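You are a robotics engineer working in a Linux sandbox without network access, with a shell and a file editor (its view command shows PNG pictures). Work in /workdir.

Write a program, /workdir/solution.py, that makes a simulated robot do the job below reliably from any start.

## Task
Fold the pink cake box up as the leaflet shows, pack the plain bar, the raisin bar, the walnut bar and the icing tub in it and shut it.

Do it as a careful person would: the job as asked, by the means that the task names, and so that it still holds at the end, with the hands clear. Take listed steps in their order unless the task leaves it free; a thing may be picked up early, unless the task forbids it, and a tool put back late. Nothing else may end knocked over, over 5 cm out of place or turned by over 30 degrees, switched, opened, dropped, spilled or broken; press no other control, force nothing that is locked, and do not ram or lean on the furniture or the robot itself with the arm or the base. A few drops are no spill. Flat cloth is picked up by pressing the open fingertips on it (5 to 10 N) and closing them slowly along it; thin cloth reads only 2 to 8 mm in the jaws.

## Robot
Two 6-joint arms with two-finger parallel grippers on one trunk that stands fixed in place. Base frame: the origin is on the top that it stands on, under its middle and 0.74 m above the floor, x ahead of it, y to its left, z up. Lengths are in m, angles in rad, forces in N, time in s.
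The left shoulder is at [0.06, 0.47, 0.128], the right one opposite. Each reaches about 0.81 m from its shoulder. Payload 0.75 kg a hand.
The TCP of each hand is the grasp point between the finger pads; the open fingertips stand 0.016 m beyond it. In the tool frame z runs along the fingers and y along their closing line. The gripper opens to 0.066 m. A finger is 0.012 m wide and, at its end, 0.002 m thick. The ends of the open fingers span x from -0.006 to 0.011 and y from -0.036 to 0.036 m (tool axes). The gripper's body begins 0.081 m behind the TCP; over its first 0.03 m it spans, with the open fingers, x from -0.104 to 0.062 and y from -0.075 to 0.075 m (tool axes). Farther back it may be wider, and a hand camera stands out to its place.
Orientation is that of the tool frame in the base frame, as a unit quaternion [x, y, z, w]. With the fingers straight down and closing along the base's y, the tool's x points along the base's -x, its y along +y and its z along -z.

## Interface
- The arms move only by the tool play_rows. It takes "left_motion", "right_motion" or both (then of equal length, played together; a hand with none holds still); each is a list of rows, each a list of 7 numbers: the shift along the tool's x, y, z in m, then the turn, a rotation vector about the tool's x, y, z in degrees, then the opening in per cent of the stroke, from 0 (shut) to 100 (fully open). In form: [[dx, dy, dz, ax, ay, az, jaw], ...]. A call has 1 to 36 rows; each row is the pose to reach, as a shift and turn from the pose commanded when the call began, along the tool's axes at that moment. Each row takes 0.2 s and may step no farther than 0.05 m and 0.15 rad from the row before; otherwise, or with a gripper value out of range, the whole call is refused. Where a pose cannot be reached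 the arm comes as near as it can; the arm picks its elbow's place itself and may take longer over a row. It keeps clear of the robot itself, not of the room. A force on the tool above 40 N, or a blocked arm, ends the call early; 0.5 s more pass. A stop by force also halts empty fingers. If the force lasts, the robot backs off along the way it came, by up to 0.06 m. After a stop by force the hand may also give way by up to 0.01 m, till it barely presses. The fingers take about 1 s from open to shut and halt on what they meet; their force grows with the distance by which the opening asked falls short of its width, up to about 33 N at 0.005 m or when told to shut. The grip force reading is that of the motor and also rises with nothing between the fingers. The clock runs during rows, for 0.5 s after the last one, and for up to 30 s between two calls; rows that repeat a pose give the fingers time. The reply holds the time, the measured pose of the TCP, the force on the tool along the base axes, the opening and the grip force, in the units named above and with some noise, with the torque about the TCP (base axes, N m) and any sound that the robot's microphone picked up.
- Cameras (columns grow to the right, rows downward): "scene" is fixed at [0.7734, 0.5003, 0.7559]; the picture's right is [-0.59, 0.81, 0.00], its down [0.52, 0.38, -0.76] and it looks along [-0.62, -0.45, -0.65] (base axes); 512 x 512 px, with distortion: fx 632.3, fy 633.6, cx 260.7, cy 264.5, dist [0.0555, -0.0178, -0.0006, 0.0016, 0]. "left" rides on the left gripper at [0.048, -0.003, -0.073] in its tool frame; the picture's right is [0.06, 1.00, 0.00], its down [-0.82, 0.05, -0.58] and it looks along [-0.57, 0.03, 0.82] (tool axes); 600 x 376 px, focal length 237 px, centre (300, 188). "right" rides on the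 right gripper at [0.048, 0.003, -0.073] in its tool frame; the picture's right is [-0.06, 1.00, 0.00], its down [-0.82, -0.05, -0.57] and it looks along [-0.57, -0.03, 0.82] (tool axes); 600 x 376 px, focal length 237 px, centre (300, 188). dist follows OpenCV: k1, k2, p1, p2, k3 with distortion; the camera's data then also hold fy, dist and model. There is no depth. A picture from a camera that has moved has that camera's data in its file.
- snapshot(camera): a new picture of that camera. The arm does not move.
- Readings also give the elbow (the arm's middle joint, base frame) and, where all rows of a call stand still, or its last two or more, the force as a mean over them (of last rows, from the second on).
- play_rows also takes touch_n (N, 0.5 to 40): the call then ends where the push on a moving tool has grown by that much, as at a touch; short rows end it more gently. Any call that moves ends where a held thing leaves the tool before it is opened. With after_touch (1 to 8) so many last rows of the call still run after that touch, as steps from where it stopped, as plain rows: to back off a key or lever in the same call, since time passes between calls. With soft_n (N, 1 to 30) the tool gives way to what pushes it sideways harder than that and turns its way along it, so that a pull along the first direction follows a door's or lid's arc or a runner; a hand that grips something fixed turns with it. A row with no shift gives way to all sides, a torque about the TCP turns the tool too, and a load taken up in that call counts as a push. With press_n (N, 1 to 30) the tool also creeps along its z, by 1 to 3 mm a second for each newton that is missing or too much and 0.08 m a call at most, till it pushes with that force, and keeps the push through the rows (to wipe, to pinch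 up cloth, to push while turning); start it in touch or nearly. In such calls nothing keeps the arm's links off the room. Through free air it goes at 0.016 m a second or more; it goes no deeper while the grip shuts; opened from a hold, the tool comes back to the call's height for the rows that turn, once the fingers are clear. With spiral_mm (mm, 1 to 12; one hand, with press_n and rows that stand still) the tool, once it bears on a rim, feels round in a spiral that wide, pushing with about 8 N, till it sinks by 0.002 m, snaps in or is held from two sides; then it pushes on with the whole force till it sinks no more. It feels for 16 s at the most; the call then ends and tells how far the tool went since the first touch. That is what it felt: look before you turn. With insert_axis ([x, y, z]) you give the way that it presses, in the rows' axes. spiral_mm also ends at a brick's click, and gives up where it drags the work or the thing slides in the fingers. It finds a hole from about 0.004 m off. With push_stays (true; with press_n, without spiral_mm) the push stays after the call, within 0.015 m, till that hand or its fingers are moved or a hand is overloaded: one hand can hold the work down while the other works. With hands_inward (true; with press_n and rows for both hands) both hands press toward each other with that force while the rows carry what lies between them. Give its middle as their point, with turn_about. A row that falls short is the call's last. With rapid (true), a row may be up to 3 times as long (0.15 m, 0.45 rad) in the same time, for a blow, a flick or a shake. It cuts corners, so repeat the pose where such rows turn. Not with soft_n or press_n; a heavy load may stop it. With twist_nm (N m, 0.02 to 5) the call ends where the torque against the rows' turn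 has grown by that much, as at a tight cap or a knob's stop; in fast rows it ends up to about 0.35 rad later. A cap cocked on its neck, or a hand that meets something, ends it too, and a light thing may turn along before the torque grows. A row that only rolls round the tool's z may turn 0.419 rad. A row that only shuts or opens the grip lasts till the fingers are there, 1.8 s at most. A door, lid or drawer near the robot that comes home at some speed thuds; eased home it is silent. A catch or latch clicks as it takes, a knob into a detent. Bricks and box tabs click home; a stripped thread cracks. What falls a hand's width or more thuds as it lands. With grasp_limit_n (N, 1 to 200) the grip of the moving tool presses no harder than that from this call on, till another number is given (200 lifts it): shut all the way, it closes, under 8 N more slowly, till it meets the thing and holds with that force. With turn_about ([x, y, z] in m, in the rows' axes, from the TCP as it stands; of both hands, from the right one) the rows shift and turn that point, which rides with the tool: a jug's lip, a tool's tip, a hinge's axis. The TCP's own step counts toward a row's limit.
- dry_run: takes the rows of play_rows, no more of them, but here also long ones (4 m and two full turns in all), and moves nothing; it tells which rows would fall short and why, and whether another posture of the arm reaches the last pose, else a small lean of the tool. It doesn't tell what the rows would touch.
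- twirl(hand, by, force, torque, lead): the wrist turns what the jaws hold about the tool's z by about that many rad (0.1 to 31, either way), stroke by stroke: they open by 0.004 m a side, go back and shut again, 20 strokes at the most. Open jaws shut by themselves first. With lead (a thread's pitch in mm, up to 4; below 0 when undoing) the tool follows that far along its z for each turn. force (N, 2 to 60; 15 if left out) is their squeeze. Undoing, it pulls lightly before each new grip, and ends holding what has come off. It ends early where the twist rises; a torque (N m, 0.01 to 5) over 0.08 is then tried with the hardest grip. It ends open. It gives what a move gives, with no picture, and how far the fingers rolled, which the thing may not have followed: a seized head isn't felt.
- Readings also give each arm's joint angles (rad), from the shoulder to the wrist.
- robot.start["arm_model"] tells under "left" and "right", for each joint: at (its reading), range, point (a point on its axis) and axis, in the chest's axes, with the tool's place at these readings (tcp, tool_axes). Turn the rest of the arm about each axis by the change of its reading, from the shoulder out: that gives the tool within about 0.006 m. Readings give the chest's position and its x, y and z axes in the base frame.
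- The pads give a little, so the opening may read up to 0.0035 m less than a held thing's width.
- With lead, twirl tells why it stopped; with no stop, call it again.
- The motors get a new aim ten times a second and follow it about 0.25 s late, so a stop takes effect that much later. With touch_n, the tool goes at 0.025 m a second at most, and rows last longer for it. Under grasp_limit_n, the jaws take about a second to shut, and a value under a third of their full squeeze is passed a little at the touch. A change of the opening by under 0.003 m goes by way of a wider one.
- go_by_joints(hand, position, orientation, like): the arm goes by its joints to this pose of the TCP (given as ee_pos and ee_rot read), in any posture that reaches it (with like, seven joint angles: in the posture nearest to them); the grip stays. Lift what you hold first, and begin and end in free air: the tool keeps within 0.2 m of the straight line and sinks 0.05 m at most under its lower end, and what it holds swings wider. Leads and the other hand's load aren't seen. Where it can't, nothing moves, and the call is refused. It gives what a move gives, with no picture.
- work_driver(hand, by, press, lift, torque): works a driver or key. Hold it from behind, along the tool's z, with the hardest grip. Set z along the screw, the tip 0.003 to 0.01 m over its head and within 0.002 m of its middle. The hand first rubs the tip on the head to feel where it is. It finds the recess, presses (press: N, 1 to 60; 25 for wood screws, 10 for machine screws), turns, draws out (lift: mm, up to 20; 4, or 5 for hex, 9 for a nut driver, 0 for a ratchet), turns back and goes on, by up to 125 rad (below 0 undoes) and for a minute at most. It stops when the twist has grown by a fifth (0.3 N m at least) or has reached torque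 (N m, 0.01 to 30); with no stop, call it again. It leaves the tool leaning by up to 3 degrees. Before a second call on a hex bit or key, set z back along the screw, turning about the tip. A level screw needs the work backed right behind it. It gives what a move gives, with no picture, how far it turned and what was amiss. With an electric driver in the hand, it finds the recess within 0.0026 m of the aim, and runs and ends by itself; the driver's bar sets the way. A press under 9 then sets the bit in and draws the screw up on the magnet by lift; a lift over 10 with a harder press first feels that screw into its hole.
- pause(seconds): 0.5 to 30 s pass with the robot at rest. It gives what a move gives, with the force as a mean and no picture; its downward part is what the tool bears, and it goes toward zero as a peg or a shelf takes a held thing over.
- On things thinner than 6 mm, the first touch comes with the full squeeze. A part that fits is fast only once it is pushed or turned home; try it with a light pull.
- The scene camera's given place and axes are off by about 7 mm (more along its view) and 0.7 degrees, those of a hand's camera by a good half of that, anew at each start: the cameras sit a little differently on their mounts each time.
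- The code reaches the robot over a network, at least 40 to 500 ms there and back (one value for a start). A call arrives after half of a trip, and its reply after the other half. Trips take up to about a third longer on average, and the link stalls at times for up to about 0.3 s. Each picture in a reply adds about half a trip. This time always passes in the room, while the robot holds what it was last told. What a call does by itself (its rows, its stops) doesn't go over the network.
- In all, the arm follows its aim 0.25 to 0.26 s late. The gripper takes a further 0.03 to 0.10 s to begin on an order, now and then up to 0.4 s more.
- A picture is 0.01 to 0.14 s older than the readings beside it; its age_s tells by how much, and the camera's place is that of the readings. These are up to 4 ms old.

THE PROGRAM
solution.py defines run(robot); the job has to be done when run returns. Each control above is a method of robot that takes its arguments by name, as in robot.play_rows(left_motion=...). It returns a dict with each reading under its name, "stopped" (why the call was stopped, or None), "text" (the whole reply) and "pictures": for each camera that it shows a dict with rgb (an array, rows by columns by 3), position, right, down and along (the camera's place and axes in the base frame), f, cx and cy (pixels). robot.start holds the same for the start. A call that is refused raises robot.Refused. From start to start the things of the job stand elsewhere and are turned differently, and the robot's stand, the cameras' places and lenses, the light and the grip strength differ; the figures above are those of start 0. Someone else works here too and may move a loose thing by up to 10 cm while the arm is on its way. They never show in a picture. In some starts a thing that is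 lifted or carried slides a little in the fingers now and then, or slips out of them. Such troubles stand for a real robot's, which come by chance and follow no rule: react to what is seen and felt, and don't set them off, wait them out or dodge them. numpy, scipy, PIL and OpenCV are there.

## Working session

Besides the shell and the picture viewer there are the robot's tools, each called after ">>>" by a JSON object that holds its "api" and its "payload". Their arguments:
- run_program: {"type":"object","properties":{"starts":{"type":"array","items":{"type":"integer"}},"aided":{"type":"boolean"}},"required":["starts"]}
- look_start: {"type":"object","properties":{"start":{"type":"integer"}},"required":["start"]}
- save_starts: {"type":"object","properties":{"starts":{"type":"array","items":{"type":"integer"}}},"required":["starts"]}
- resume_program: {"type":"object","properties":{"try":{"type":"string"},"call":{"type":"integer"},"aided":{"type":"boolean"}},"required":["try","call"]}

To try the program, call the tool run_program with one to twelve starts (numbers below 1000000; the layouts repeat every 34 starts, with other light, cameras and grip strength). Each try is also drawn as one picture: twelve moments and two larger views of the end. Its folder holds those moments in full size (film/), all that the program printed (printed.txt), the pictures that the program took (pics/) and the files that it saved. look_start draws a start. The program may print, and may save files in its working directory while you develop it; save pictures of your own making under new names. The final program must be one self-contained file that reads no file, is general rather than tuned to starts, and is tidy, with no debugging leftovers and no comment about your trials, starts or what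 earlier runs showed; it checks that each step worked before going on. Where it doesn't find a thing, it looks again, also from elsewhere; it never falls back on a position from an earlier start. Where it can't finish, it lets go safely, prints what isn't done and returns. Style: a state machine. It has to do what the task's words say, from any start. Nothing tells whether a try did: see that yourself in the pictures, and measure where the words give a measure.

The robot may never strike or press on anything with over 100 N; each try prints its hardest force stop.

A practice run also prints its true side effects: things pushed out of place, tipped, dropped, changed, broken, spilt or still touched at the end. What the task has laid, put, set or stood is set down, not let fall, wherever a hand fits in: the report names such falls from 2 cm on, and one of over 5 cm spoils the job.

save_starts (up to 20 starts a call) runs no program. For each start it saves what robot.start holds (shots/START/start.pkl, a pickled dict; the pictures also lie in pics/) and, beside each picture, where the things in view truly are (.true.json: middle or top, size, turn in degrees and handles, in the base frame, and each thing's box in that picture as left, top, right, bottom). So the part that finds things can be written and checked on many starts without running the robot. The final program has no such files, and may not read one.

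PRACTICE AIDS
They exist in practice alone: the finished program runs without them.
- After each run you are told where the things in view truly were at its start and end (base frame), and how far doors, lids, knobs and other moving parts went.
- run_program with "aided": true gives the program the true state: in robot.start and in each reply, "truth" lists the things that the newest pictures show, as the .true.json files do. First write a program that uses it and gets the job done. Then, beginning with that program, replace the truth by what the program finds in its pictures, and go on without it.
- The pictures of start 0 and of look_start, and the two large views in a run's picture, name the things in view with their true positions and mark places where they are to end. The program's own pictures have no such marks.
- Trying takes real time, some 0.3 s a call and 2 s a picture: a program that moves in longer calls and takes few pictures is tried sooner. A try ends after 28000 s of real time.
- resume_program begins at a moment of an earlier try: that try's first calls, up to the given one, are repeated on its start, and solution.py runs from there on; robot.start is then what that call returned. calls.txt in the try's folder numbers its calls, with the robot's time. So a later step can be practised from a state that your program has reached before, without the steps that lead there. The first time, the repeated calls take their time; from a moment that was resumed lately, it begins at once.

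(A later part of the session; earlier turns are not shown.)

```bash
cd /workdir; cat src/p4_job.py
```

```text
# ---------------------------------------------------------------- the job

SURVEY = ((0, 88, 0, 330), (0, 70, 0, 210), (20, 75, 70, 260), (10, 55, 90, 220), (35, 55, 0, 260), (-15, 50, 0, 280),
          (-10, 60, -80, 230), (0, 80, -90, 200))
PARKED = vec(0.2, -0.45, 1.75, 0, 1.7, 0)
LIFTING_PLACE = vec(-52, -100, 25)  # x from the table's edge, y, yaw: the lid is clear of the robot's pole
WORKING_PLACE = vec(-30, -95, 0)


def facing(side, heading, pitch, roll=0.0):
    """A tool that points from its arm's side toward the other; headings above 0 turn it toward the robot."""
    return tool(-side * (90 + heading), pitch, -side * roll)


def ramp(x, xs, ys):
    return float(np.interp(x, xs, ys))


class Job:
    def __init__(self, robot):
        self.rig = Rig(robot)
        self.arms = self.rig.arms
        self.box = self.edge = None

    # ------------------------------------------------------------ moves in the frame of the box

    def station(self, side, point, attitude, jaw=0.0, panel="floor", angles=None, finger=None):
        """A waypoint in a panel's frame, y toward the arm's side; with finger, the point is the fingertip that way."""
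        axes, shift = self.box.bent(angles or {}).frames()[panel]
        hand, tip = facing(side, *attitude), vec(point[0], side * point[1], point[2] - HALF_CARD * (panel == "floor"))
        if finger is not None:
            tip -= hand[:, 1] * np.sign(hand[:, 1] @ (vec(*finger) * (1, side, 1))) * jaw / 2
        return axes @ tip + shift, axes @ hand, jaw

    def on_panel(self, side, panel, point, angles):
        """Where a point of the flat blank comes to lie in the box frame, y toward the side."""
        axes, shift = Box(0, 0, 0, self.box.angles | angles).frames()[panel]
        return (axes @ (vec(*point) * (1, side, 1)) + shift) * (1, side, 1)

    def enter(self, side, waypoint, offset=(0, 0, 90), wrist=1):
        """Swing to a place beside a waypoint, and go straight in from there, slowly at the end."""
        arm, (tip, hand, jaw) = self.arms[side], waypoint
        offset = self.box.axes @ (vec(*offset) * (1, side, 1))
        self.rig.swing_to(arm, tip + offset, hand, jaw, wrist)
        rows = arm.line([(tip + 14 * unit(offset), hand)])
        self.rig.play({arm: rows + arm.line([waypoint], 5, after=rows)})
        self.rig.settle(arm, tip, hand)

    def pushing(self, side, waypoint, force):
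        """A waypoint at which the fingertips push with a force that is given in the box frame."""
        return self.arms[side].leaning(waypoint, self.box.axes @ (vec(*force) * (1, side, 1)))

    def follow(self, side, waypoints, step=7.0, swing=5.0):
        """Go through waypoints in touch with the card."""
        return self.rig.move(self.arms[side], *waypoints, step=step, swing=swing, free=False)

    def track(self, side, waypoints, lead=(0, 0, 0), limit=(12, 12, 12)):
        """Go through waypoints one by one, leading by what the card's push has held the fingertips back."""
        arm, lead, limit = self.arms[side], vec(*lead), vec(*limit)
        for tip, hand, jaw in waypoints:
            self.follow(side, [(tip + lead, hand, jaw)], 9, 6)
            lead = np.clip(lead + 0.8 * (tip - arm.pose()[0]), -limit, limit)
        return lead

    def leave(self, side, *offsets, jaw=None):
        """Let a hand's push go, then draw it off by offsets, the first one slowly."""
        arm = self.arms[side]
        start, hand = arm.pose()
        tips = [start + self.box.axes @ (vec(*offset) * (1, side, 1)) for offset in offsets]
        rows = arm.line([(start, hand), (tips[0], None, jaw)], 8)
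        self.rig.play({arm: rows + arm.line([(tip,) for tip in tips[1:]], 25, after=rows)})

    def park(self, *sides):
        for side in sides:
            if self.arms[side].q[4] < 0:
                self.rig.swing(self.arms[side], PARKED)
        self.rig.play({self.arms[side]: self.arms[side].sweep(PARKED, STROKE) for side in sides})

    def hold(self, side, x, y, attitude=(0, 50, 0), force=16):
        """Pin the card to the table with the shut fingertips."""
        arm = self.arms[side]
        self.enter(side, self.station(side, (x, y, 8), attitude), (0, 20, 100))
        self.rig.pin(arm, force)

    def release(self, side):
        self.leave(side, (0, 0, 25), (0, 20, 110))

    def aim_camera(self, arm, target, hand, distance):
        """Swing a hand to where its camera sees a point just beyond the fingertips."""
        place = hand @ camera_mount(arm.side)[0]
        self.rig.swing_to(arm, target + unit(place) * distance - place, hand, STROKE)

    def observe(self):
        pass

    def note(self, *words):
        pass

    # ------------------------------------------------------------ the steps

    def find(self):
        self.park(*SIDES)
        self.box, share = find_blank([self.rig.look()])

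    def survey(self):
        """Learn each arm's errors from pictures of the flat blank."""
        sightings, fingertips, seen_from = [], {}, []
        for side in SIDES:
            arm, views = self.arms[side], []
            for heading, pitch, roll, distance in SURVEY:
                target = vec(max(self.box.place[0] - 10, 200), max(self.box.place[1], -60), 0)
                self.aim_camera(arm, target, facing(side, heading, pitch, roll), distance)
                views.append(self.rig.look(arm))
                seen = sight(views[-1], self.box, 1.0 if sum(s[0] is arm for s in sightings) < 3 else 0.5)
                if seen:
                    sightings.append(seen)
                    self.box, _ = calibrate(self.rig, self.box, sightings, fingertips)
            rays = find_fingertips(arm, views)
            if rays is not None:
                fingertips[arm] = rays
            seen_from += views
            self.park(side)
        self.box, misses = calibrate(self.rig, self.box, sightings, fingertips)
        for view in seen_from:
            view.place, view.axes = view.arm.camera(view.q)
        self.edge = find_table_edge(seen_from)
        self.note("survey", np.linalg.norm(misses[:6 * len(sightings)].reshape(-1, 6), axis=1), misses[6 * len(sightings):], self.edge)

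    def drag(self, goal, heading=0):
        """Slide the blank to a place with a fingertip on each side wall."""
        start, arms = self.box.place, list(self.arms.values())
        goal = goal + vec(self.edge, 0, 0)
        way = goal - start

        def spot(side, place):
            return Box(*place).at(-12, 118 * side, 8)

        def attitude(side, place):
            return Box(*place).axes @ facing(side, heading, 62)

        for side in SIDES:
            self.enter(side, (spot(side, start), attitude(side, start), 0), (0, 25, 100))
        self.rig.press({arm: arm.still(8) for arm in arms}, 8)
        lead = {arm: arm.pose(arm.aim)[0] - spot(arm.side, start) for arm in arms}
        shares = np.linspace(0, 1, int(np.hypot(*way[:2]) / 5 + abs(way[2]) / 2) + 3)[1:]
        places = [start + way * vec(min(k / 0.7, 1), min(k / 0.7, 1), max(k - 0.2, 0) / 0.8) for k in shares]
        self.rig.press({arm: arm.line([(spot(arm.side, place) + lead[arm], attitude(arm.side, place))
                                       for place in places], 50) for arm in arms}, 8)
        for _ in range(3):
            misses = {arm: (spot(arm.side, goal) - arm.pose()[0]) * (1, 1, 0) for arm in arms}
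            self.note("drag", *misses.values())
            if max(map(np.linalg.norm, misses.values())) < 3:
                break
            self.rig.press({arm: arm.line([(arm.pose(arm.aim)[0] + misses[arm],), (None,)], 4) for arm in arms}, 8)
        self.box = Box(*goal, self.box.angles)
        for side in SIDES:
            self.release(side)

    def back_wall(self):
        """Tip the blank over the table's edge, slip a finger under the lid, raise it, grip it and overbend the wall."""
        self.enter(LEFT, self.station(LEFT, (102, -72, 10), (10, 54, 0)), (0, 20, 70))
        self.follow(LEFT, [self.station(LEFT, (99, -72, -14), (10, 54, 0))], 2.5)
        self.note("seesaw")

        def spatula(wall, lid, jaw):
            point = (ramp(wall, (10, 55), (-126, -145)), ramp(wall, (10, 55), (80, 71)), -jaw / 60)
            attitude = (ramp(wall, (15, 70), (12, -24)), ramp(wall, (15, 60), (30, 0)), ramp(wall, (5, 55), (-50, -90)))
            return self.station(RIGHT, point, attitude, jaw, "lid", {"back": wall, "lid": lid}, (0, 0, -1))

        self.enter(RIGHT, self.station(RIGHT, (-129, 135, 7), (12, 30, -50), 60, finger=(0, 0, -1)), (0, 0, 120), -1)
        self.follow(RIGHT, [self.station(RIGHT, (-126, 82, 7), (12, 30, -50), 60, finger=(0, 0, -1))], 10)
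        self.note("under")
        self.leave(LEFT, (0, 0, 18), (0, 0, 60))
        self.hold(LEFT, 28, -10, (30, 52, 0), 20)
        self.observe()
        self.box = self.box.bent({hinge: 0.0 for hinge in HINGES})
        self.note("held")
        self.follow(RIGHT, [spatula(angle, 0, 60) for angle in range(10, 71, 10)])
        self.note("raised", {"back": 70})
        self.follow(RIGHT, [spatula(75, 0, 4)] + [spatula(75, 0, 0)] * 4)
        self.note("gripped")

        def fold(wall):
            force = vec(sin(wall), 0, cos(wall)) * ramp(wall, (80, 110, 150), (3.5, 5.5, 8))
            return self.pushing(RIGHT, spatula(wall, ramp(wall, (80, 130, 156), (0, -48, -74)), 0), force)

        self.follow(RIGHT, [fold(angle) for angle in np.linspace(80, 152, 8)])
        self.note("152", {"back": 152, "lid": -76})
        deepest = spatula(157, -75, 0)[0][2]
        for _ in range(3):
            tip, hand = self.arms[RIGHT].pose(self.arms[RIGHT].aim)
            self.follow(RIGHT, [(tip + UP * np.clip(deepest - self.arms[RIGHT].pose()[0][2], -4, 4), hand)])
            self.rig.pause(7)
            self.note("paused")
        self.follow(RIGHT, [spatula(angle, 81 - angle, 0) for angle in (145, 130, 115, 100)]
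                    + [self.station(RIGHT, (-145, 71, 0), (-24, 0, -90), 44, "lid", {"back": 92, "lid": -24})])
        self.note("opened", {"back": 85, "lid": -28})
        self.leave(RIGHT, (-8, 35, 8), (-18, 80, 18), (0, 80, 130))
        self.release(LEFT)
        self.park(*SIDES)
        self.note("done")

    def front_wall(self):
        """Come up under the front wall where it hangs over the edge, and push it over."""
        self.hold(LEFT, -18, 55, (15, 54, 0))

        def push(angle):
            radius = ramp(angle, (10, 90), (52, 44))
            gap = ramp(angle, (90, 140), (5, 1.5))
            point = (61 + radius * cos(angle) + gap * sin(angle), 15, 1 + radius * sin(angle) - gap * cos(angle))
            return self.station(RIGHT, point, (45, ramp(angle, (90, 160), (40, 55)), 0))

        self.enter(RIGHT, self.station(RIGHT, (135, 15, -18), (45, 40, 0)))
        self.follow(RIGHT, [self.station(RIGHT, (114, 15, -14), (45, 40, 0))] + [push(a) for a in range(15, 76, 15)])
        self.track(RIGHT, [push(angle) for angle in (90, 105, 120, 135, 145, 151, 151, 151)], limit=(16, 16, 16))
        self.note("over", {"front": 160})
        self.rig.pause(15)
        self.note("paused")
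        self.follow(RIGHT, [push(a) for a in range(140, 79, -15)])
        self.note("rest", {"front": 88})
        self.leave(RIGHT, (15, 10, 10), (30, 30, 80))

    def ear(self, side, end):
        """Sweep an ear round with one finger while the other keeps its wall upright."""
        heading = 0 if end > 0 else 22

        def sweep(angle, outside=None):
            radius = ramp(angle, (0, 90, 150), (44, 38, 32))
            x, y = 61 - radius * sin(angle) + 3 * max(cos(angle), 0), 93.5 + radius * cos(angle) + 3 * sin(angle)
            outside = outside or ramp(angle, (15, 75, 110, 140), (55, 80, 80, 64))
            jaw = (outside - x) * cos(heading) + max(93.5 - y, 0) * sin(heading)
            return self.station(side, (end * x, y, 24), (heading, 33, 0), max(jaw, 0), finger=(-end, 0, 0))

        self.enter(side, self.station(side, (end * 112, 136, 24), (heading, 33, 0)), (0, 10, 70))
        self.follow(side, [sweep(angle) for angle in range(-30, 121, 15)], 12)
        self.track(side, [sweep(angle) for angle in (130, 142, 152, 156)])
        self.note("swept")
        self.rig.pause(2)
        self.follow(side, [sweep(angle, 64) for angle in (135, 120, 105)] + [sweep(90, 72)], 12)
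        self.note("back")
        self.leave(side, (0, 30, 5), (0, 50, 75))
        self.note("ear", {("front ear" if end > 0 else "back ear", side): 85})

    def side_wall(self, side):
        """Come up under the inner wall's overhanging corner, roll it over the ears and pinch it home."""
        def roll(outer, fold):
            angles = {("outer", side): outer, ("top", side): fold / 2, ("inner", side): fold / 2}
            x, radius = ramp(outer, (15, 65), (49, 0)), ramp(fold, (0, 70, 110, 180), (45, 43, 37, 36))
            point = self.on_panel(side, ("inner", side), (x, 157.7 + radius, -3), angles)
            attitude = (ramp(outer, (15, 65), (15, 0)), ramp(outer + fold, (30, 180, 240), (40, 66, 88)), 90)
            outside = ramp(fold, (85, 97, 120, 170), (116, 104, 101, 98))
            jaw = min((outside - point[1]) / sin(attitude[1]), 60) if fold >= 85 else ramp(fold, (20, 55), (0, 60))
            return self.station(side, point, attitude, jaw, finger=(0, -1, 0))

        self.hold(-side, -8, 28, (25, 62, 0))
        self.enter(side, self.station(side, (51, 232, -20), (15, 40, 90)))
        self.follow(side, [self.station(side, (50, 205, -18), (15, 40, 90)), roll(10, 0), roll(25, 0), roll(40, 10)])
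        lead = self.track(side, [roll(*angles) for angles in ((48, 17), (55, 25), (62, 35), (68, 45))])
        self.note("up", {("outer", side): 68, ("top", side): 22, ("inner", side): 22})
        lead = self.track(side, [roll(*angles) for angles in ((72, 55), (76, 65), (78, 75), (80, 85))], lead)
        self.note("nearly", {("outer", side): 80, ("top", side): 42, ("inner", side): 42})
        lead = self.track(side, [roll(83, 97), roll(85, 105)], lead)
        self.note("level", {("outer", side): 85, ("top", side): 52, ("inner", side): 52})
        self.leave(-side, (0, 5, 25), (0, 70, 130))
        lead = self.track(side, [roll(86, 115), roll(87, 130)], lead)
        self.note("dipped", {("outer", side): 87, ("top", side): 65, ("inner", side): 65})
        lead = self.track(side, [roll(88, 145), roll(89, 160), roll(90, 172)], lead)
        self.note("down", {("outer", side): 90, ("top", side): 88, ("inner", side): 88})
        self.follow(side, [self.station(side, (0, 93, 22), (0, 88, 90), 0)] * 4)
        self.note("pinched")
        self.follow(side, [self.station(side, (0, 93, 22), (0, 88, 90), 30)])
        self.note("let go")
        self.leave(side, (0, 0, 45), (0, 20, 110))
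```

```bash
cd /workdir; cat src/p3_vision.py
```

```text
# ---------------------------------------------------------------- seeing the card

def sample(image, uv):
    return ndimage.map_coordinates(image, [uv[..., 1], uv[..., 0]], order=1, mode="nearest")


class View:
    """A picture, its camera, and which of its pixels show card or bare table."""

    def __init__(self, picture):
        self.rgb = np.asarray(picture["rgb"])
        self.place = 1000 * vec(*picture["position"])
        self.axes = Rotation.from_matrix(np.column_stack([picture[k] for k in ("right", "down", "along")])).as_matrix()
        self.focal = vec(picture["f"], picture.get("fy") or picture["f"])
        self.centre = vec(picture["cx"], picture["cy"])
        self.lens = picture.get("dist")
        self.arm = self.q = None
        red, green, blue = np.moveaxis(cv2.GaussianBlur(self.rgb.astype(np.float32), (0, 0), 0.7) + 4, 2, 0)
        self.magenta, self.warmth, self.light = np.log(red * blue / green ** 2), np.log(red / blue), red
        self.rosiness = (red + blue) / 2 - green
        likely = (self.magenta > 0.17) & (red > 110) & (np.abs(self.warmth - 0.25) < 0.3)
        magenta, warmth = (np.median(self.magenta[likely]), np.median(self.warmth[likely])) if likely.sum() > 300 \
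            else (0.33, 0.25)
        self.card = ((self.magenta > magenta - 0.17) & (np.abs(self.warmth - warmth - 0.03) < 0.2)
                     & (red > 70)).astype(np.float32)
        self.table = ((self.magenta < magenta - 0.39) & (np.abs(self.warmth - warmth + 0.25) < 0.2)
                      & (green > 60)).astype(np.float32)

    def project(self, points):
        local = (points - self.place) @ self.axes
        depth = np.maximum(local[..., 2], 5.0)
        x, y = local[..., 0] / depth, local[..., 1] / depth
        if self.lens is not None:
            k1, k2, p1, p2, k3 = self.lens
            r = np.minimum(x * x + y * y, 1.0)
            gain = 1 + k1 * r + k2 * r ** 2 + k3 * r ** 3
            x, y = x * gain + 2 * p1 * x * y + p2 * (r + 2 * x * x), y * gain + p1 * (r + 2 * y * y) + 2 * p2 * x * y
        return np.stack([x, y], -1) * self.focal + self.centre

    def holds(self, uv):
        rows, columns = self.card.shape
        return (uv[..., 0] > 1) & (uv[..., 0] < columns - 2) & (uv[..., 1] > 1) & (uv[..., 1] < rows - 2)

    def cover(self, polygons):
        """Mask of what some polygons in space cover in the picture."""
        mask = np.zeros(self.card.shape, np.uint8)
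        for corners in polygons:
            depth, kept = (corners - self.place) @ self.axes[:, 2] - 10, []
            for a, b, da, db in zip(corners, np.roll(corners, -1, 0), depth, np.roll(depth, -1)):
                kept += [a] * int(da > 0) + ([a + (b - a) * da / (da - db)] if da * db < 0 else [])
            if len(kept) > 2:
                cv2.fillPoly(mask, [np.round(self.project(np.array(kept)) * 8).astype(np.int32)], 1, cv2.LINE_8, 3)
        return mask

    def on_plane(self, image, xs, ys, height):
        """An image laid out on a level plane: rows along x, columns along y."""
        grid = np.stack(np.meshgrid(xs, ys, [height], indexing="ij"), -1)[:, :, 0]
        uv = self.project(grid)
        uv[(grid - self.place) @ self.axes[:, 2] < 10] = -9
        return cv2.remap(image, *np.moveaxis(uv.astype(np.float32), 2, 0), cv2.INTER_LINEAR)


def find_blank(views, cell=4.0):
    """The flat blank's rough place, by trying every place and turn on the table; and the share of it that shows."""
    xs, ys = np.arange(-320, 720, cell), np.arange(-640, 560, cell)
    card = np.max([view.on_plane(view.card, xs, ys, 2) for view in views], 0)
    table = np.max([view.on_plane(view.table, xs, ys, 2) for view in views], 0)
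    half, best = int(320 / cell), (-np.inf, None)
    for yaw in range(-60, 61, 2):
        shape = np.zeros((2 * half + 1, 2 * half + 1), np.float32)
        for corners in Box(0, 0, yaw).outlines().values():
            cv2.fillPoly(shape, [np.round((corners[:, 1::-1] / cell + half) * 8).astype(np.int32)], 1, cv2.LINE_8, 3)
        border = cv2.dilate(shape, np.ones((9, 9))) - shape
        score = (cv2.matchTemplate(card, shape - border, cv2.TM_CCORR)
                 - cv2.matchTemplate(table, shape, cv2.TM_CCORR)) / shape.sum()
        i, j = np.unravel_index(np.argmax(score), score.shape)
        if score[i, j] > best[0]:
            best = (score[i, j], Box(xs[i + half], ys[j + half], yaw))
    return best[1], best[0]


def find_table_edge(views):
    """The x at which the table's top ends in front."""
    xs, ys = np.arange(240, 460, 1.0), np.arange(-420, 420, 2.0)
    votes = 0
    for view in views:
        table = view.on_plane(view.table, xs, ys, 0)
        other = view.on_plane(1 - np.maximum(view.table, view.card), xs, ys, 0)
        inside, beyond = (ndimage.uniform_filter1d(a, 16, 0) for a in (table, other))
        votes = votes + (inside[:-16] * beyond[16:]).sum(1)
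    return float(xs[np.argmax(votes) + 8] - 0.5)


def match_edges(view, box, radius):
    """Pair the box's silhouette with the card's edges in a picture: points, panels, gradients and misses in px."""
    frames, outlines = box.frames(), box.outlines()
    points = np.vstack([RIMS[name][0] @ axes.T + shift for name, (axes, shift) in frames.items()])
    ways = np.vstack([RIMS[name][1] @ axes.T for name, (axes, _) in frames.items()])
    owners = np.concatenate([[k] * len(RIMS[name][0]) for k, name in enumerate(frames)])
    faces = np.array([axes[:, 2] for axes, _ in frames.values()])[owners]
    uv = view.project(points)
    slope = np.stack([view.project(points + e * 0.1) - uv for e in np.eye(3)], -1) * 10
    normal = unit(np.einsum("nij,nj->ni", slope, ways)) @ np.array([[0, 1], [-1, 0]])
    cover = view.cover(outlines.values()).astype(np.float32)
    sides = [np.max([sample(cover, uv + s * d * normal) for d in (2.5, 5)], 0) > 0.3 for s in (1, -1)]
    normal[sides[0]] *= -1
    gradient = np.einsum("ni,nij->nj", normal, slope)
    keep = (sides[0] != sides[1]) & view.holds(uv) & ((points - view.place) @ view.axes[:, 2] > 25)
    points, owners, normal, gradient, uv, faces = (a[keep] for a in (points, owners, normal, gradient, uv, faces))
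    uv = uv + normal * HALF_CARD * np.abs((gradient * faces).sum(1))[:, None]

    offsets = np.arange(-radius - 3, radius + 3.1, 0.5)
    line = uv[:, None] + offsets[:, None] * normal[:, None]
    card, bare, inside = (np.cumsum(np.pad(a, ((0, 0), (1, 0))), 1) / 6 for a in (
        sample(view.card, line), sample(view.table, line), view.holds(line).astype(float)))
    score = (2 * card[:, 6:-6] - card[:, :-12] - card[:, 12:]) * (inside[:, 12:] - inside[:, :-12] > 1.99)
    offsets, each = offsets[5:-6] + 0.25, np.arange(len(uv))
    best = np.argmax(score + 0.3 * (bare[:, 12:] - bare[:, 6:-6]) - 0.3 * np.abs(offsets) / radius, 1)
    miss = offsets[best]
    profile = sample(view.rosiness, uv[:, None] + (miss[:, None] + np.arange(-3, 3.1, 0.5))[..., None] * normal[:, None])
    high, low = profile[:, :2].mean(1)[:, None], profile[:, -2:].mean(1)[:, None]
    miss = miss + 6.5 * (np.clip((profile - low) / np.maximum(high - low, 1), 0, 1).mean(1) - 0.5)
    beyond = uv + (miss + 3)[:, None] * normal
    weight = np.where(sample(view.table, beyond) > 0.5, 1.0, np.where(sample(view.light, beyond) > 75, 0.4, 0.1))
    weight = weight * (score[each, best] > 0.7)
    return points, owners, gradient, miss, weight


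def fit_box(views, box, radii, place_sd=(1e-3,) * 3, angle_sd=None, camera_sd=(1.0, 0.004)):
    """Move the box, its creases and the cameras, each within its doubt, till the silhouettes fit the pictures.

    Gives the box, the information matrix (box, creases, cameras) and the number of edge points that agree.
    """
    angle_sd = angle_sd or {}
    box, names, order = box.bent({}), list(angle_sd), list(PANELS)
    first = 3 + len(names)
    prior = 1 / vec(*place_sd, *angle_sd.values(), *([camera_sd[0]] * 3 + [camera_sd[1]] * 3) * len(views)) ** 2
    total = np.zeros(len(prior))
    carried = {name: [name] for name in names}
    for family in carried.values():
        for name in HINGES:
            family += [name] if PANELS[name][0] in family else []
    for radius in radii:
        frames, blocks = box.frames(), []
        for k, view in enumerate(views):
            points, owners, gradient, miss, weight = match_edges(view, box, radius)
            slopes = np.zeros((len(points), len(prior)))
            slopes[:, :2] = gradient[:, :2]
            slopes[:, 2] = np.radians(np.cross(points - box.at(0, 0, 0), gradient)[:, 2])
            for column, name in enumerate(names, 3):
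                (axes, shift), (_, crease, axis, _) = frames[name], PANELS[name]
                moment = np.cross(points - axes @ vec(*crease, 0) - shift, gradient) @ (axes @ vec(*axis, 0))
                slopes[:, column] = np.radians(moment) * np.isin(owners, [order.index(n) for n in carried[name]])
            slopes[:, first + 6 * k:first + 6 * k + 6] = -np.c_[gradient, np.cross(points - view.place, gradient)]
            blocks.append((slopes, miss, weight))
        slopes, miss, weight = (np.concatenate(parts) for parts in zip(*blocks))
        scale, trust = max(radius / 4, 0.7), weight / (1 + (miss / radius) ** 2)
        for _ in range(6):
            information = slopes.T @ (slopes * trust[:, None]) / (2 * scale) ** 2
            step = np.linalg.solve(information + np.diag(prior), slopes.T @ (trust * miss) / (2 * scale) ** 2 - prior * total)
            trust = weight / (1 + ((miss - slopes @ step) / scale) ** 2) ** 2
        total += step
        box.place += step[:3]
        for name, change in zip(names, step[3:]):
            box.angles[name] += change
        for view, change in zip(views, step[first:].reshape(-1, 6)):
            view.place, view.axes = view.place + change[:3], turn(change[3:]) @ view.axes
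    return box, information, float(trust.sum())


ERROR_SD = vec(0.012, 0.012, 0.012, 0.06, 0.05, 0.06, 5, 5, 5, 3, 3, 3, 0.005, 0.005, 0.005)


FINGER_CORNERS = np.array([[7.0, -33.3, 0], [7.0, 33.3, 0]])


def corner_rays(arm, errors):
    """Where the far corners of the open fingertips lie before the hand's camera, at unit depth."""
    place, axes = camera_mount(arm.side)
    local = (FINGER_CORNERS - place - errors[9:12]) @ turn(errors[12:15]) @ axes
    return local[:, :2] / local[:, 2:]


def find_fingertips(arm, views):
    """The same corners as the pictures show them: the fingers are what stays dark in all of them."""
    light = np.percentile([view.light for view in views], 85, axis=0)
    rays = []
    for ray, inward in zip(corner_rays(arm, np.zeros(15)), (1, -1)):
        offsets = np.stack(np.meshgrid(*[np.arange(-28, 28, 0.25)] * 2), -1)
        uv = ray * views[0].focal + views[0].centre + offsets
        patch = sample(light, uv)
        dark = uv[patch < 0.45 * np.percentile(patch, 2) + 0.55 * np.percentile(patch, 90)]
        if not 0.03 < len(dark) / patch.size < 0.7:
            return None
        rays.append((dark[np.argmax(dark @ vec(0.55 * inward, -0.84))] - views[0].centre) / views[0].focal)
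    return np.array(rays)


def calibrate(rig, box, sightings, fingertips):
    """The arms' errors and the blank's place that best explain where the hand cameras were seen to be.

    A sighting is (arm, joints, camera place and axes in the box frame, root of their information matrix).
    """
    def misfit(x):
        errors, there = {RIGHT: x[3:18] * ERROR_SD, LEFT: x[18:] * ERROR_SD}, Box(*(box.place + x[:3]))
        parts = [x[:3] / 50, x[3:]]
        for arm, q, place, axes, root in sightings:
            own_place, own_axes = arm.camera(q, errors[arm.side])
            miss = root @ np.r_[there.axes.T @ (own_place - there.at(0, 0, 0)) - place,
                                turn_of(there.axes.T @ own_axes @ axes.T)]
            parts.append(miss / (1 + (miss @ miss) / 20) ** 0.35)
        for arm, rays in fingertips.items():
            miss = (corner_rays(arm, errors[arm.side]) - rays).ravel() / 0.005
            parts.append(miss / (1 + (miss @ miss) / 20) ** 0.35)
        return np.concatenate(parts)

    start = np.r_[np.zeros(3), rig.arms[RIGHT].errors / ERROR_SD, rig.arms[LEFT].errors / ERROR_SD]
    result = least_squares(misfit, start, method="lm", xtol=1e-4, ftol=1e-4)
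    rig.arms[RIGHT].errors, rig.arms[LEFT].errors = result.x[3:18] * ERROR_SD, result.x[18:] * ERROR_SD
    return Box(*(box.place + result.x[:3])), result.fun[33:]


def sight(view, box, doubt):
    """Where a hand's camera was, seen from the flat blank; None if too little of the blank shows."""
    radii = [r for r in (50, 50, 35, 35, 25, 18, 12, 8, 6, 4, 3, 3) if r <= 50 * doubt]
    _, information, support = fit_box([view], box, radii, camera_sd=(20 * doubt, 0.08 * doubt))
    if support < 40:
        return None
    into_box = np.kron(np.eye(2), box.axes.T)
    spread = np.linalg.inv(information[3:, 3:] + np.diag([1e-4] * 3 + [10.0] * 3))
    spread = into_box @ spread @ into_box.T + np.diag([0.6 ** 2] * 3 + [0.002 ** 2] * 3)
    return (view.arm, view.q, box.axes.T @ (view.place - box.at(0, 0, 0)), box.axes.T @ view.axes,
            np.linalg.inv(np.linalg.cholesky(spread)))
```

```bash
cd /workdir; cat dev/lib.py dev/dry.py dev/t_dry.py solution.py; cat dev/model.py
```

```text
"""development: loads src/p*.py into one namespace"""
import glob,pickle,json,sys,os,time
for _f in sorted(glob.glob('/workdir/src/p[0-9]*.py')): exec(compile(open(_f).read(),_f,'exec'))
np.set_printoptions(precision=1,suppress=True,linewidth=170)
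def overlay(view,box,name=None,col=(255,255,0)):
    im=cv2.resize(np.ascontiguousarray(view.rgb[...,::-1]),None,fx=2,fy=2,interpolation=cv2.INTER_CUBIC)
    for P in box.outlines().values():
        for a,b in zip(P,np.roll(P,-1,0)):
            Q=a+(b-a)*np.linspace(0,1,12)[:,None]; Q=Q[(Q-view.place)@view.axes[:,2]>15]
            if len(Q)>1: cv2.polylines(im,[np.round((view.project(Q)*2+.5)*8).astype(np.int32)],False,col,1,cv2.LINE_AA,3)
    if name: cv2.imwrite(name,im)
    return im
TN={'front wall':'front','back wall':'back','lid':'lid','tuck flap':'tuck'}
for _n,_s in(('left',-1),('right',1)):
    for _a,_b in(('front ear','front ear'),('back ear','back ear'),('lid wing','wing'),('outer wall','outer'),('wall top','top'),('inner wall','inner')): TN[f'{_n} {_a}']=(_b,_s)
def sn(k): return k if isinstance(k,str) else {'front ear':'fe','back ear':'be','outer':'out','inner':'in'}.get(k[0],k[0])+'+-'[k[1]<0]
class Spy:
    """counts calls, keeps truth, saves the job's state for resuming"""
    def __init__(s,robot,resume=None):
        s.r=robot; s.start=robot.start; s.Refused=robot.Refused; s.n=0; s.T={}; s.states={}; s.log=[]; s.resume=resume; s.job=None; s.keep(robot.start)
    def keep(s,r):
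        for t in r.get('truth') or []: s.T[t['name'].replace('pink cake box ','')]=dict(t,n=s.n)
    def __getattr__(s,name):
        def call(**kw):
            s.n+=1; r=getattr(s.r,name)(**kw); s.keep(r)
            if r.get('stopped'): print(f'  STOP[{s.n}]',r['stopped'][:110])
            for k in r:
                if 'out of reach' in k: print(f'  SHORT[{s.n}]',k[:5],str(r[k])[:120])
                if 'sound' in k or 'heard' in k: print(f'  SOUND[{s.n}]',k,r[k])
            if name=='snapshot':
                c=kw['camera']; cv2.imwrite(f'{s.n:03d}_{c}.png',r['pictures'][c]['rgb'][...,::-1])
            s.log.append((s.n,name,{k:v for k,v in r.items() if k not in('pictures','truth','text')},{c:{k:v for k,v in p.items() if k!='rgb'} for c,p in r.get('pictures',{}).items()},s.truebox() if s.T else None,{a.side:a.errors.copy() for a in s.job.arms.values()} if s.job else None))
            return r
        return call
    def attach(s,job):
        s.job=job
        if s.resume:
            st=pickle.load(open(f'/workdir/runs/{s.resume[0]}/state{s.resume[1]}.pkl','rb')); s.n=s.resume[1]
            s.T={**st['T'],**{k:dict(v,n=s.n) for k,v in s.T.items()}}
            for side,d in st['arms'].items(): job.arms[side].__dict__.update(d)
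            for k,v in st['job'].items(): setattr(job,k,v)
            job.box=Box(*st['box'][0],st['box'][1]); job.rig.scene_pose=st['scene']
        return job
    def mark(s,tag='',quiet=False):
        j=s.job
        pickle.dump(dict(T=s.T,arms={k:dict(a.__dict__) for k,a in j.arms.items()},box=(j.box.place,j.box.angles),scene=j.rig.scene_pose,
            job={k:v for k,v in j.__dict__.items() if k not in('rig','arms','box','sightings','pics','marks') and not callable(v)}),open(f'state{s.n}.pkl','wb'))
        pickle.dump(s.log,open('log.pkl','wb')); quiet or print(f'MARK {s.n} {tag}')
    def truebox(s):
        b=s.T['pink cake box']; return vec(b['centre'][0]*1000,b['centre'][1]*1000,wrap(b['yaw']-90,180)),{TN[k]:t['now'] for k,t in s.T.items() if k in TN},b['tilt'],b['centre'][2]*1000
    def tr(s,tag=''):
        p,A,tilt,z=s.truebox()
        print(f'[{s.n}] {tag} box{p}'+(f' tilt{tilt} z{z:.0f}' if tilt or z>1.5 else ''),' '.join(f"{sn(TN[k])}={t['now']:.0f}" for k,t in s.T.items() if k in TN and t['n']==s.n and abs(t['now'])>1.5))
    def st(s,arm,tag=''):
        b=s.job.box; p=b.axes.T@(arm.pose()[0]-b.at(0,0,0)); print(f'[{s.n}] {tag} {arm.name[0]} tip{p} F{b.axes.T@arm.force} w{arm.width:.0f}')
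    def sync(s):
        p,A,_,_=s.truebox(); s.job.box=Box(*p,A); return s.job.box
class DevJob(Job):
    def note(s,tag,*more):
        d=s.rig.robot; more=[m for m in more if not isinstance(m,dict)]
        if more: print(tag,*more); return
        if s.pics: s.rig.look()
        d.tr(tag)
        for a in s.arms.values():
            if a.pose()[0][2]<170 and np.abs(a.q-s.seen.get(a.side,0)).max()>.006: d.st(a,'   ')
            s.seen[a.side]=a.q
        if s.marks: d.mark('',True)
    pics=marks=False; seen={}
    def observe(s): s.rig.look(); s.rig.robot.sync()
def gauge(d,j):
    off=j.box.place-d.truebox()[0]; print('gauge',off)
    for a in j.arms.values(): a.errors[6:8]-=off[:2]
    j.edge-=off[0]; d.sync()
def begin(robot,resume=None):
    d=Spy(robot,resume); j=d.attach(DevJob(d)); return d,j,j.rig,j.arms[LEFT],j.arms[RIGHT]
"""kinematic dry runs with clearances"""
from lib import *
from scipy.spatial import cKDTree,ConvexHull
import model
def cloud(arm,q,jaw):
    ax,pl,tip,H=chain(arm.side,q); G={n:P@H.T+tip for n,P in model.gsurf(jaw).items()}
    u=unit(pl[3]-pl[2]); F=np.column_stack([u,ax[4],np.cross(u,ax[4])]); G['fore']=FORE@F.T+pl[2]
    return G
FORE=model.surf(model.boxp((0,315),(-28,28),(-22,22)),12)
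def pancloud(box):
    return {sn(n):model.surf(np.vstack([P+s*.9*unit(np.cross(P[1]-P[0],P[2]-P[0])) for s in(1,-1)]),3) for n,P in box.outlines().items()}
class DryRig(Rig):
    def __init__(s,job,edge=365):
        st={}
        for n in('left','right'): st.update({n+'_joint angles':[.2,-.45,0,1.75,0,1.7,0],n+'_force':[0,0,0],n+'_width':.066})
        s.arms={k:Arm(k,st) for k in SIDES}; s.job=job; s.edge=edge; s.scene_pose=None; s.reply={'stopped':None}; s.worst={}; s.calls=0; s.panels=True; s.quiet=False
    def note(s,k,v):
        if v<s.worst.get(k,(1e9,))[0]: s.worst[k]=(v,s.calls)
    def play(s,rows,free=True,**o):
        s.calls+=1; n=max(map(len,rows.values()))
        pc={k:cKDTree(v) for k,v in pancloud(s.job.box).items()} if s.panels else {}
        for k in range(n):
            for a,own in rows.items():
                q,jaw=own[min(k,len(own)-1)]; t0,H0=forward(a.side,a.q); t1,H1=forward(a.side,q)
                s.note('step',50-np.linalg.norm(t1-t0)); s.note('dq',60-np.degrees(abs(q-a.q).max()))
                a.q=a.aim=a.told=q; a.jaw=a.width=jaw
                m=np.minimum(q-JOINT_RANGE[:,0],JOINT_RANGE[:,1]-q); s.note(f'{a.name[0]}.q{m.argmin()}',np.degrees(m.min())); s.note(a.name[0]+'.sing',abs(np.degrees(q[4])))
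            if k%2 and k<n-1: continue
            C={a:cloud(a,a.q,a.jaw) for a in s.arms.values()}; A,B=C.values(); t=cKDTree(np.vstack(list(B.values())))
            for nm,P in A.items(): s.note('hands.'+nm,t.query(P,distance_upper_bound=60)[0].min())
            for a in rows:
                for nm,P in C[a].items():
                    tag=a.name[0]+'.'+nm
                    if nm[0]!='f' or nm=='fore' : s.note(tag+'/table',np.where(P[:,0]>s.edge,np.hypot(P[:,0]-s.edge,np.maximum(P[:,2],0)),P[:,2]).min())
                    s.note(tag+'/pole',(np.hypot(P[:,0],P[:,1])-np.where(P[:,2]<100,50,20)).min())
                    if nm!='fore':
                        sh=vec(60,470*a.side,128); u=rz(-a.side*a.q[0])@ry(a.q[1])@UP; t_=np.clip((P-sh)@u,0,300)
                        s.note(a.name[0]+'.SELF',min(np.linalg.norm(P-sh-t_[:,None]*u,axis=1).min(),np.hypot(np.hypot(P[:,0]-60,P[:,1]-sh[1]),np.maximum(P[:,2]-128,0)).min())-110)
                    s.note(tag+'/items',np.hypot(np.maximum(150-P[:,1],0),np.maximum(P[:,2]-np.where(P[:,1]>185,31,10),0)).min())
                    if nm[0]!='f' or nm=='fore' or free:
                        for pn,t in pc.items():
                            if nm[0]=='f' and nm!='fore' and s.job.box.outlines()[[k for k in PANELS if sn(k)==pn][0]][:,2].max()<3: continue
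                            s.note(tag+'/'+pn,t.query(P,distance_upper_bound=20)[0].min())
    def settle(s,*a,**k): pass
    def press(s,rows,force): return s.play(rows,False)
    def swing(s,arm,goal,jaw=None): s.play({arm:arm.sweep(goal,jaw)})
    def pin(s,arm,force): pass
    def pause(s,t): pass
    def look(s,arm=None): return None
    def report(s,tag,lim=12):
        print(tag,' '.join(f'{k}={v[0]:.0f}@{v[1]}' for k,v in s.worst.items() if v[0]<(lim if not k.startswith(('hands','step')) else 25 if k[0]=='h' else 3))); s.worst={}
    def draw(s,name,views=((0,25),(-90,10),(0,90)),sc=1.0):
        b=s.job.box; o=b.at(0,0,0); G=[{n:(P@chain(a.side,a.q)[3].T+chain(a.side,a.q)[2]-o)@b.axes for n,P in model.grip(a.jaw).items()} for a in s.arms.values()]
        A={n:(P-o)@b.axes for n,P in b.outlines().items()}
        im=np.hstack([model.draw(A,G,v,sc=sc,size=400,mid=(-20,0,70)) for v in views])
        if name: cv2.imwrite(f'/workdir/v/{name}.png',im)
        return im
class DrySpy:
    def __init__(s,j): s.j=j; s.n=0
    def tr(s,*a): pass
    def st(s,*a): pass
    def sync(s): pass
    def mark(s,tag=''): s.j.rig.report(tag)
class DryJob(Job):
    qs=False
    def note(s,tag,A=None,*more):
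        if isinstance(A,dict): s.box=s.box.bent(A)
        s.rig.report(tag+' '+' '.join(a.name[0]+str(np.degrees(a.q[3:]).round().astype(int).tolist()) for a in s.arms.values() if s.qs and a.pose()[0][2]<200))
        if tag in s.show: s.ims.append(s.rig.draw(None))
def dry(edge=352,angles=None,place=WORKING_PLACE,show=()):
    j=DryJob.__new__(DryJob); j.rig=DryRig(j,edge); j.arms=j.rig.arms; j.box=Box(*(place+(edge,0,0)),angles); j.edge=edge; j.show=show; j.ims=[]
    return j
def save(j): cv2.imwrite('/workdir/v/a.png',np.vstack(j.ims))
from dry import *
for edge in(303,):
    j=dry(edge,{'back':84,'lid':-30,'front':88},show=('swept',)); j.qs=True
    for side in SIDES:
        j.hold(-side,-8,25,(20,62,0)); j.ear(side,-1); j.release(-side); j.park(*SIDES); j.note('parked')
    save(j)
import sys; sys.path.insert(0,'/workdir/dev')
from lib import *
def run(robot):
    d,j,rig,L,R=begin(robot,('033_start12',267)); j.observe(); d.tr()
    j.pics=j.marks=True
    j.side_wall(LEFT); j.park(*SIDES); j.observe(); d.tr(); d.mark('side')
"""offline geometry: blank, grippers, clearances, drawing (mm in the box frame unless said)"""
from base import *
from kin import *
from scipy.spatial import ConvexHull,cKDTree
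def mir(P): return [(x,-y) for x,y in P][::-1]
ear=[(63,93.5),(115.5,93.5),(113.5,125),(100.5,150),(66,150),(63,147)]
bear=[(-x-.5,y) if x>70 else (-x,y) for x,y in ear][::-1]
wing=[(-119.5,88),(-124.5,101),(-137.5,115),(-155,127.5),(-171,136),(-215,136),(-231.5,88)]
PAN={ # name: parent, pivot, axis, outline
 'floor':(None,None,None,[(-61,-96),(61,-96),(61,96),(-61,96)]),
 'fwall':('floor',(61,0),(0,-1),[(61,-93.5),(117,-93.5),(117,93.5),(61,93.5)]),
 'bwall':('floor',(-61,0),(0,1),[(-118,-93.5),(-61,-93.5),(-61,93.5),(-118,93.5)]),
 'lid':('bwall',(-118,0),(0,1),[(-238,-88),(-118,-88),(-118,88),(-238,88)]),
 'tuck':('lid',(-238,0),(0,1),[(-289,-70),(-285,-79.5),(-276,-83.5),(-238,-83.5),(-238,83.5),(-276,83.5),(-285,79.5),(-289,70)])}
for n,s in(('R',1),('L',-1)):
    f=(lambda P:P) if s>0 else mir
    PAN[n+'fear']=('fwall',(0,s*93.5),(s,0),f(ear)); PAN[n+'bear']=('bwall',(0,s*93.5),(s,0),f(bear))
    PAN[n+'wing']=('lid',(0,s*88),(s,0),f(wing))
    PAN[n+'out']=('floor',(0,s*96),(s,0),f([(-61,96),(61,96),(61,153),(-61,153)]))
    PAN[n+'top']=(n+'out',(0,s*153),(s,0),f([(-59,153),(59,153),(59,157.7),(-59,157.7)]))
    PAN[n+'in']=(n+'top',(0,s*157.7),(s,0),f([(-57.5,157.7),(57.5,157.7),(55.5,213),(-55.5,213)]))
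def poses(A):
    T={}
    for n,(par,pv,ax,P) in PAN.items():
        if par is None: T[n]=(np.eye(3),np.array([0,0,1.])); continue
        R0,t0=T[par]; Q=rotv(np.array([*ax,0.])*np.radians(A.get(n,0))); pv=np.array([*pv,0.])
        T[n]=(R0@Q,t0+R0@(pv-Q@pv))
    return T
def panels(A):
    T=poses(A); return {n:np.array([(*p,0.) for p in PAN[n][3]])@T[n][0].T+T[n][1] for n in PAN}
def boxp(x,y,z): return np.array([(a,b,c) for a in x for b in y for c in z],float)
def grip(w):
    """convex parts in the tool frame, origin at the fingertips"""
    P={}
    for n,s in(('f+',1),('f-',-1)):
        pts=[]
        for z,x0,x1,y0,y1 in((0,-4,7,0,1.5),(-20,-9.5,12.5,0.5,10),(-45,-16,19,2,19),(-72,-24,30,3,25),(-97,-18,22,3,24)):
            pts+=[(x,s*(w/2+y),z) for x in(x0,x1) for y in(y0,y1)]
        P[n]=np.array(pts,float)
    P['rail']=boxp((-24,26),(-75,75),(-128,-95))
    P['cam']=boxp((26,62),(-12,12),(-113,-84))
    P['d405']=boxp((-115,-60),(-23,23),(-160,-106))
    P['mount']=boxp((-60,-20),(-15,15),(-150,-110))
    P['motor']=boxp((-32,32),(-30,30),(-235,-128))
    return P
def surf(P,step=4):
    h=ConvexHull(P); out=[P]
    for t in h.simplices:
        a,b,c=P[t]; n=int(max(np.linalg.norm(b-a),np.linalg.norm(c-a),np.linalg.norm(c-b))/step)+1
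        u,v=np.meshgrid(np.arange(n+1)/n,np.arange(n+1)/n); m=u+v<=1
        out.append(a+u[m][:,None]*(b-a)+v[m][:,None]*(c-a))
    Q=np.vstack(out); return Q[np.unique(np.round(Q/(step*.7)),axis=0,return_index=True)[1]] if 0 else np.vstack([P,Q[np.unique(np.round(Q/(step*.7)),axis=0,return_index=True)[1]]])
_S={}
def gsurf(w):
    w=round(w)
    if w not in _S: _S[w]={n:surf(P,3 if n[0]=='f' else 7) for n,P in grip(w).items()}
    return _S[w]
def armparts(h,tip,R,w,c,B,dense=True):
    """tip (mm) and R in the box frame; c (m), B: box pose. -> parts in the box frame, joints"""
    G={n:P@R.T+tip for n,P in (gsurf(w) if dense else grip(w)).items()}
    Rw=B@R; q=ik(h,c+B@tip/1000-Rw[:,2]*.016,Rw)
    if q is not None:
        _,_,e,wr,Rf,_=fk(h,q,True); e=B.T@(e-c)*1000; Rf=B.T@Rf
        P=boxp((0,315),(-28,28),(-22,22)); G['fore']=(surf(P,10) if dense else P)@Rf.T+e
    return G,q
def pansurf(A,names=None):
    out={}
    for n,P in panels(A).items():
        if names and n not in names: continue
        nn=unit(np.cross(P[1]-P[0],P[2]-P[0])); out[n]=surf(np.vstack([P+nn*.8,P-nn*.8]),3)
    return out
def gaps(G,H,lim=15):
    out={}
    for b,Q in H.items():
        t=cKDTree(Q)
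        for a,P in G.items():
            d=t.query(P,distance_upper_bound=lim)[0].min()
            if d<lim: out[a+'/'+b]=round(d)
    return out
def polegap(G,c,B):
    P=np.vstack(list(G.values()))@B.T/1000+c; r=np.hypot(P[:,0],P[:,1])
    return round(1000*float(np.min(r-np.where(P[:,2]<0.1,0.05,0.018))))
def draw(A,hands,view,c=None,B=None,size=420,sc=1.0,mid=(0,0,60)):
    """view: (azimuth, elevation) of the eye in degrees"""
    az,el=np.radians(view); d=-np.array([np.cos(az)*np.cos(el),np.sin(az)*np.cos(el),np.sin(el)])
    r=unit(np.cross(d,[0,0,1.])) if abs(view[1])<89.9 else np.array([-np.sin(az),np.cos(az),0]); M=np.array([r,np.cross(d,r),d])
    im=np.full((size,size,3),235,np.uint8); Z=np.full((size,size),1e9)
    yy,xx=np.mgrid[:size,:size]
    def face(P,col):
        Q=(P-mid)@M.T*sc+[size/2,size/2,0]; n=np.cross(Q[1]-Q[0],Q[2]-Q[0]); ln=np.linalg.norm(n)
        m=np.zeros((size,size),np.uint8); pts=np.round(Q[:,:2]*8).astype(np.int32)
        if ln<1e-9: return
        if abs(n[2])/ln<0.03: cv2.polylines(im,[pts],True,[int(v*.6) for v in col],2,8,3); return
        cv2.fillPoly(m,[pts],1,8,3)
        if len(P)>3: cv2.polylines(m,[pts],True,2,1,8,3)
        k=m>0; z=Q[0,2]-(n[0]*(xx[k]-Q[0,0])+n[1]*(yy[k]-Q[0,1]))/n[2]; z=np.clip(z,Q[:,2].min(),Q[:,2].max()); ok=z<Z[k]
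        iy,ix=yy[k][ok],xx[k][ok]; Z[iy,ix]=z[ok]
        sh=0.55+0.45*abs(n@unit([.3,.5,.8]))/ln
        im[iy,ix]=(np.array(col)*sh)[None]*np.where(m[iy,ix]==2,.5,1)[:,None]
    for n,P in (A.items() if isinstance(next(iter(A.values()),0),np.ndarray) else panels(A).items()): face(P,(190,170,255))
    for G,col in zip(hands,((230,140,80),(80,190,80),(60,160,230))):
        for n,P in G.items():
            for t in ConvexHull(P).simplices: face(P[t],col)
    return im
def tool(yaw,pitch,roll=0):
    """fingers point along heading yaw, pitch degrees below level; roll 0: jaws close level, active camera below"""
    return Rz(yaw)@Ry(pitch)@TOOL@Rz(roll)
```

```bash
cd /workdir; ls runs | tail -12; ls runs/034_start12 runs/034_start12/pics | head -60; ls shots/12 shots/12/pics
```

```text
023_start12
024_start12
025_start12
026_start12
027_start12
028_start12
029_start12
030_start12
031_start12
032_start12
033_start12
034_start12
runs/034_start12:
268_scene.png
282_scene.png
287_scene.png
290_scene.png
294_scene.png
298_scene.png
300_scene.png
302_scene.png
305_scene.png
calls.txt
film
film.png
log.pkl
pics
printed.txt
solution.py
state282.pkl
state287.pkl
state290.pkl
state294.pkl
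state298.pkl
state300.pkl
state302.pkl
state305.pkl

runs/034_start12/pics:
312_scene.json
312_scene.png
313_scene.json
313_scene.png
328_scene.json
328_scene.png
333_scene.json
333_scene.png
336_scene.json
336_scene.png
340_scene.json
340_scene.png
344_scene.json
344_scene.png
346_scene.json
346_scene.png
348_scene.json
348_scene.png
351_scene.json
351_scene.png
shots/12:
pics
start.pkl

shots/12/pics:
000_left.json
000_left.png
000_left.true.json
000_right.json
000_right.png
000_right.true.json
000_scene.json
000_scene.png
000_scene.true.json
```

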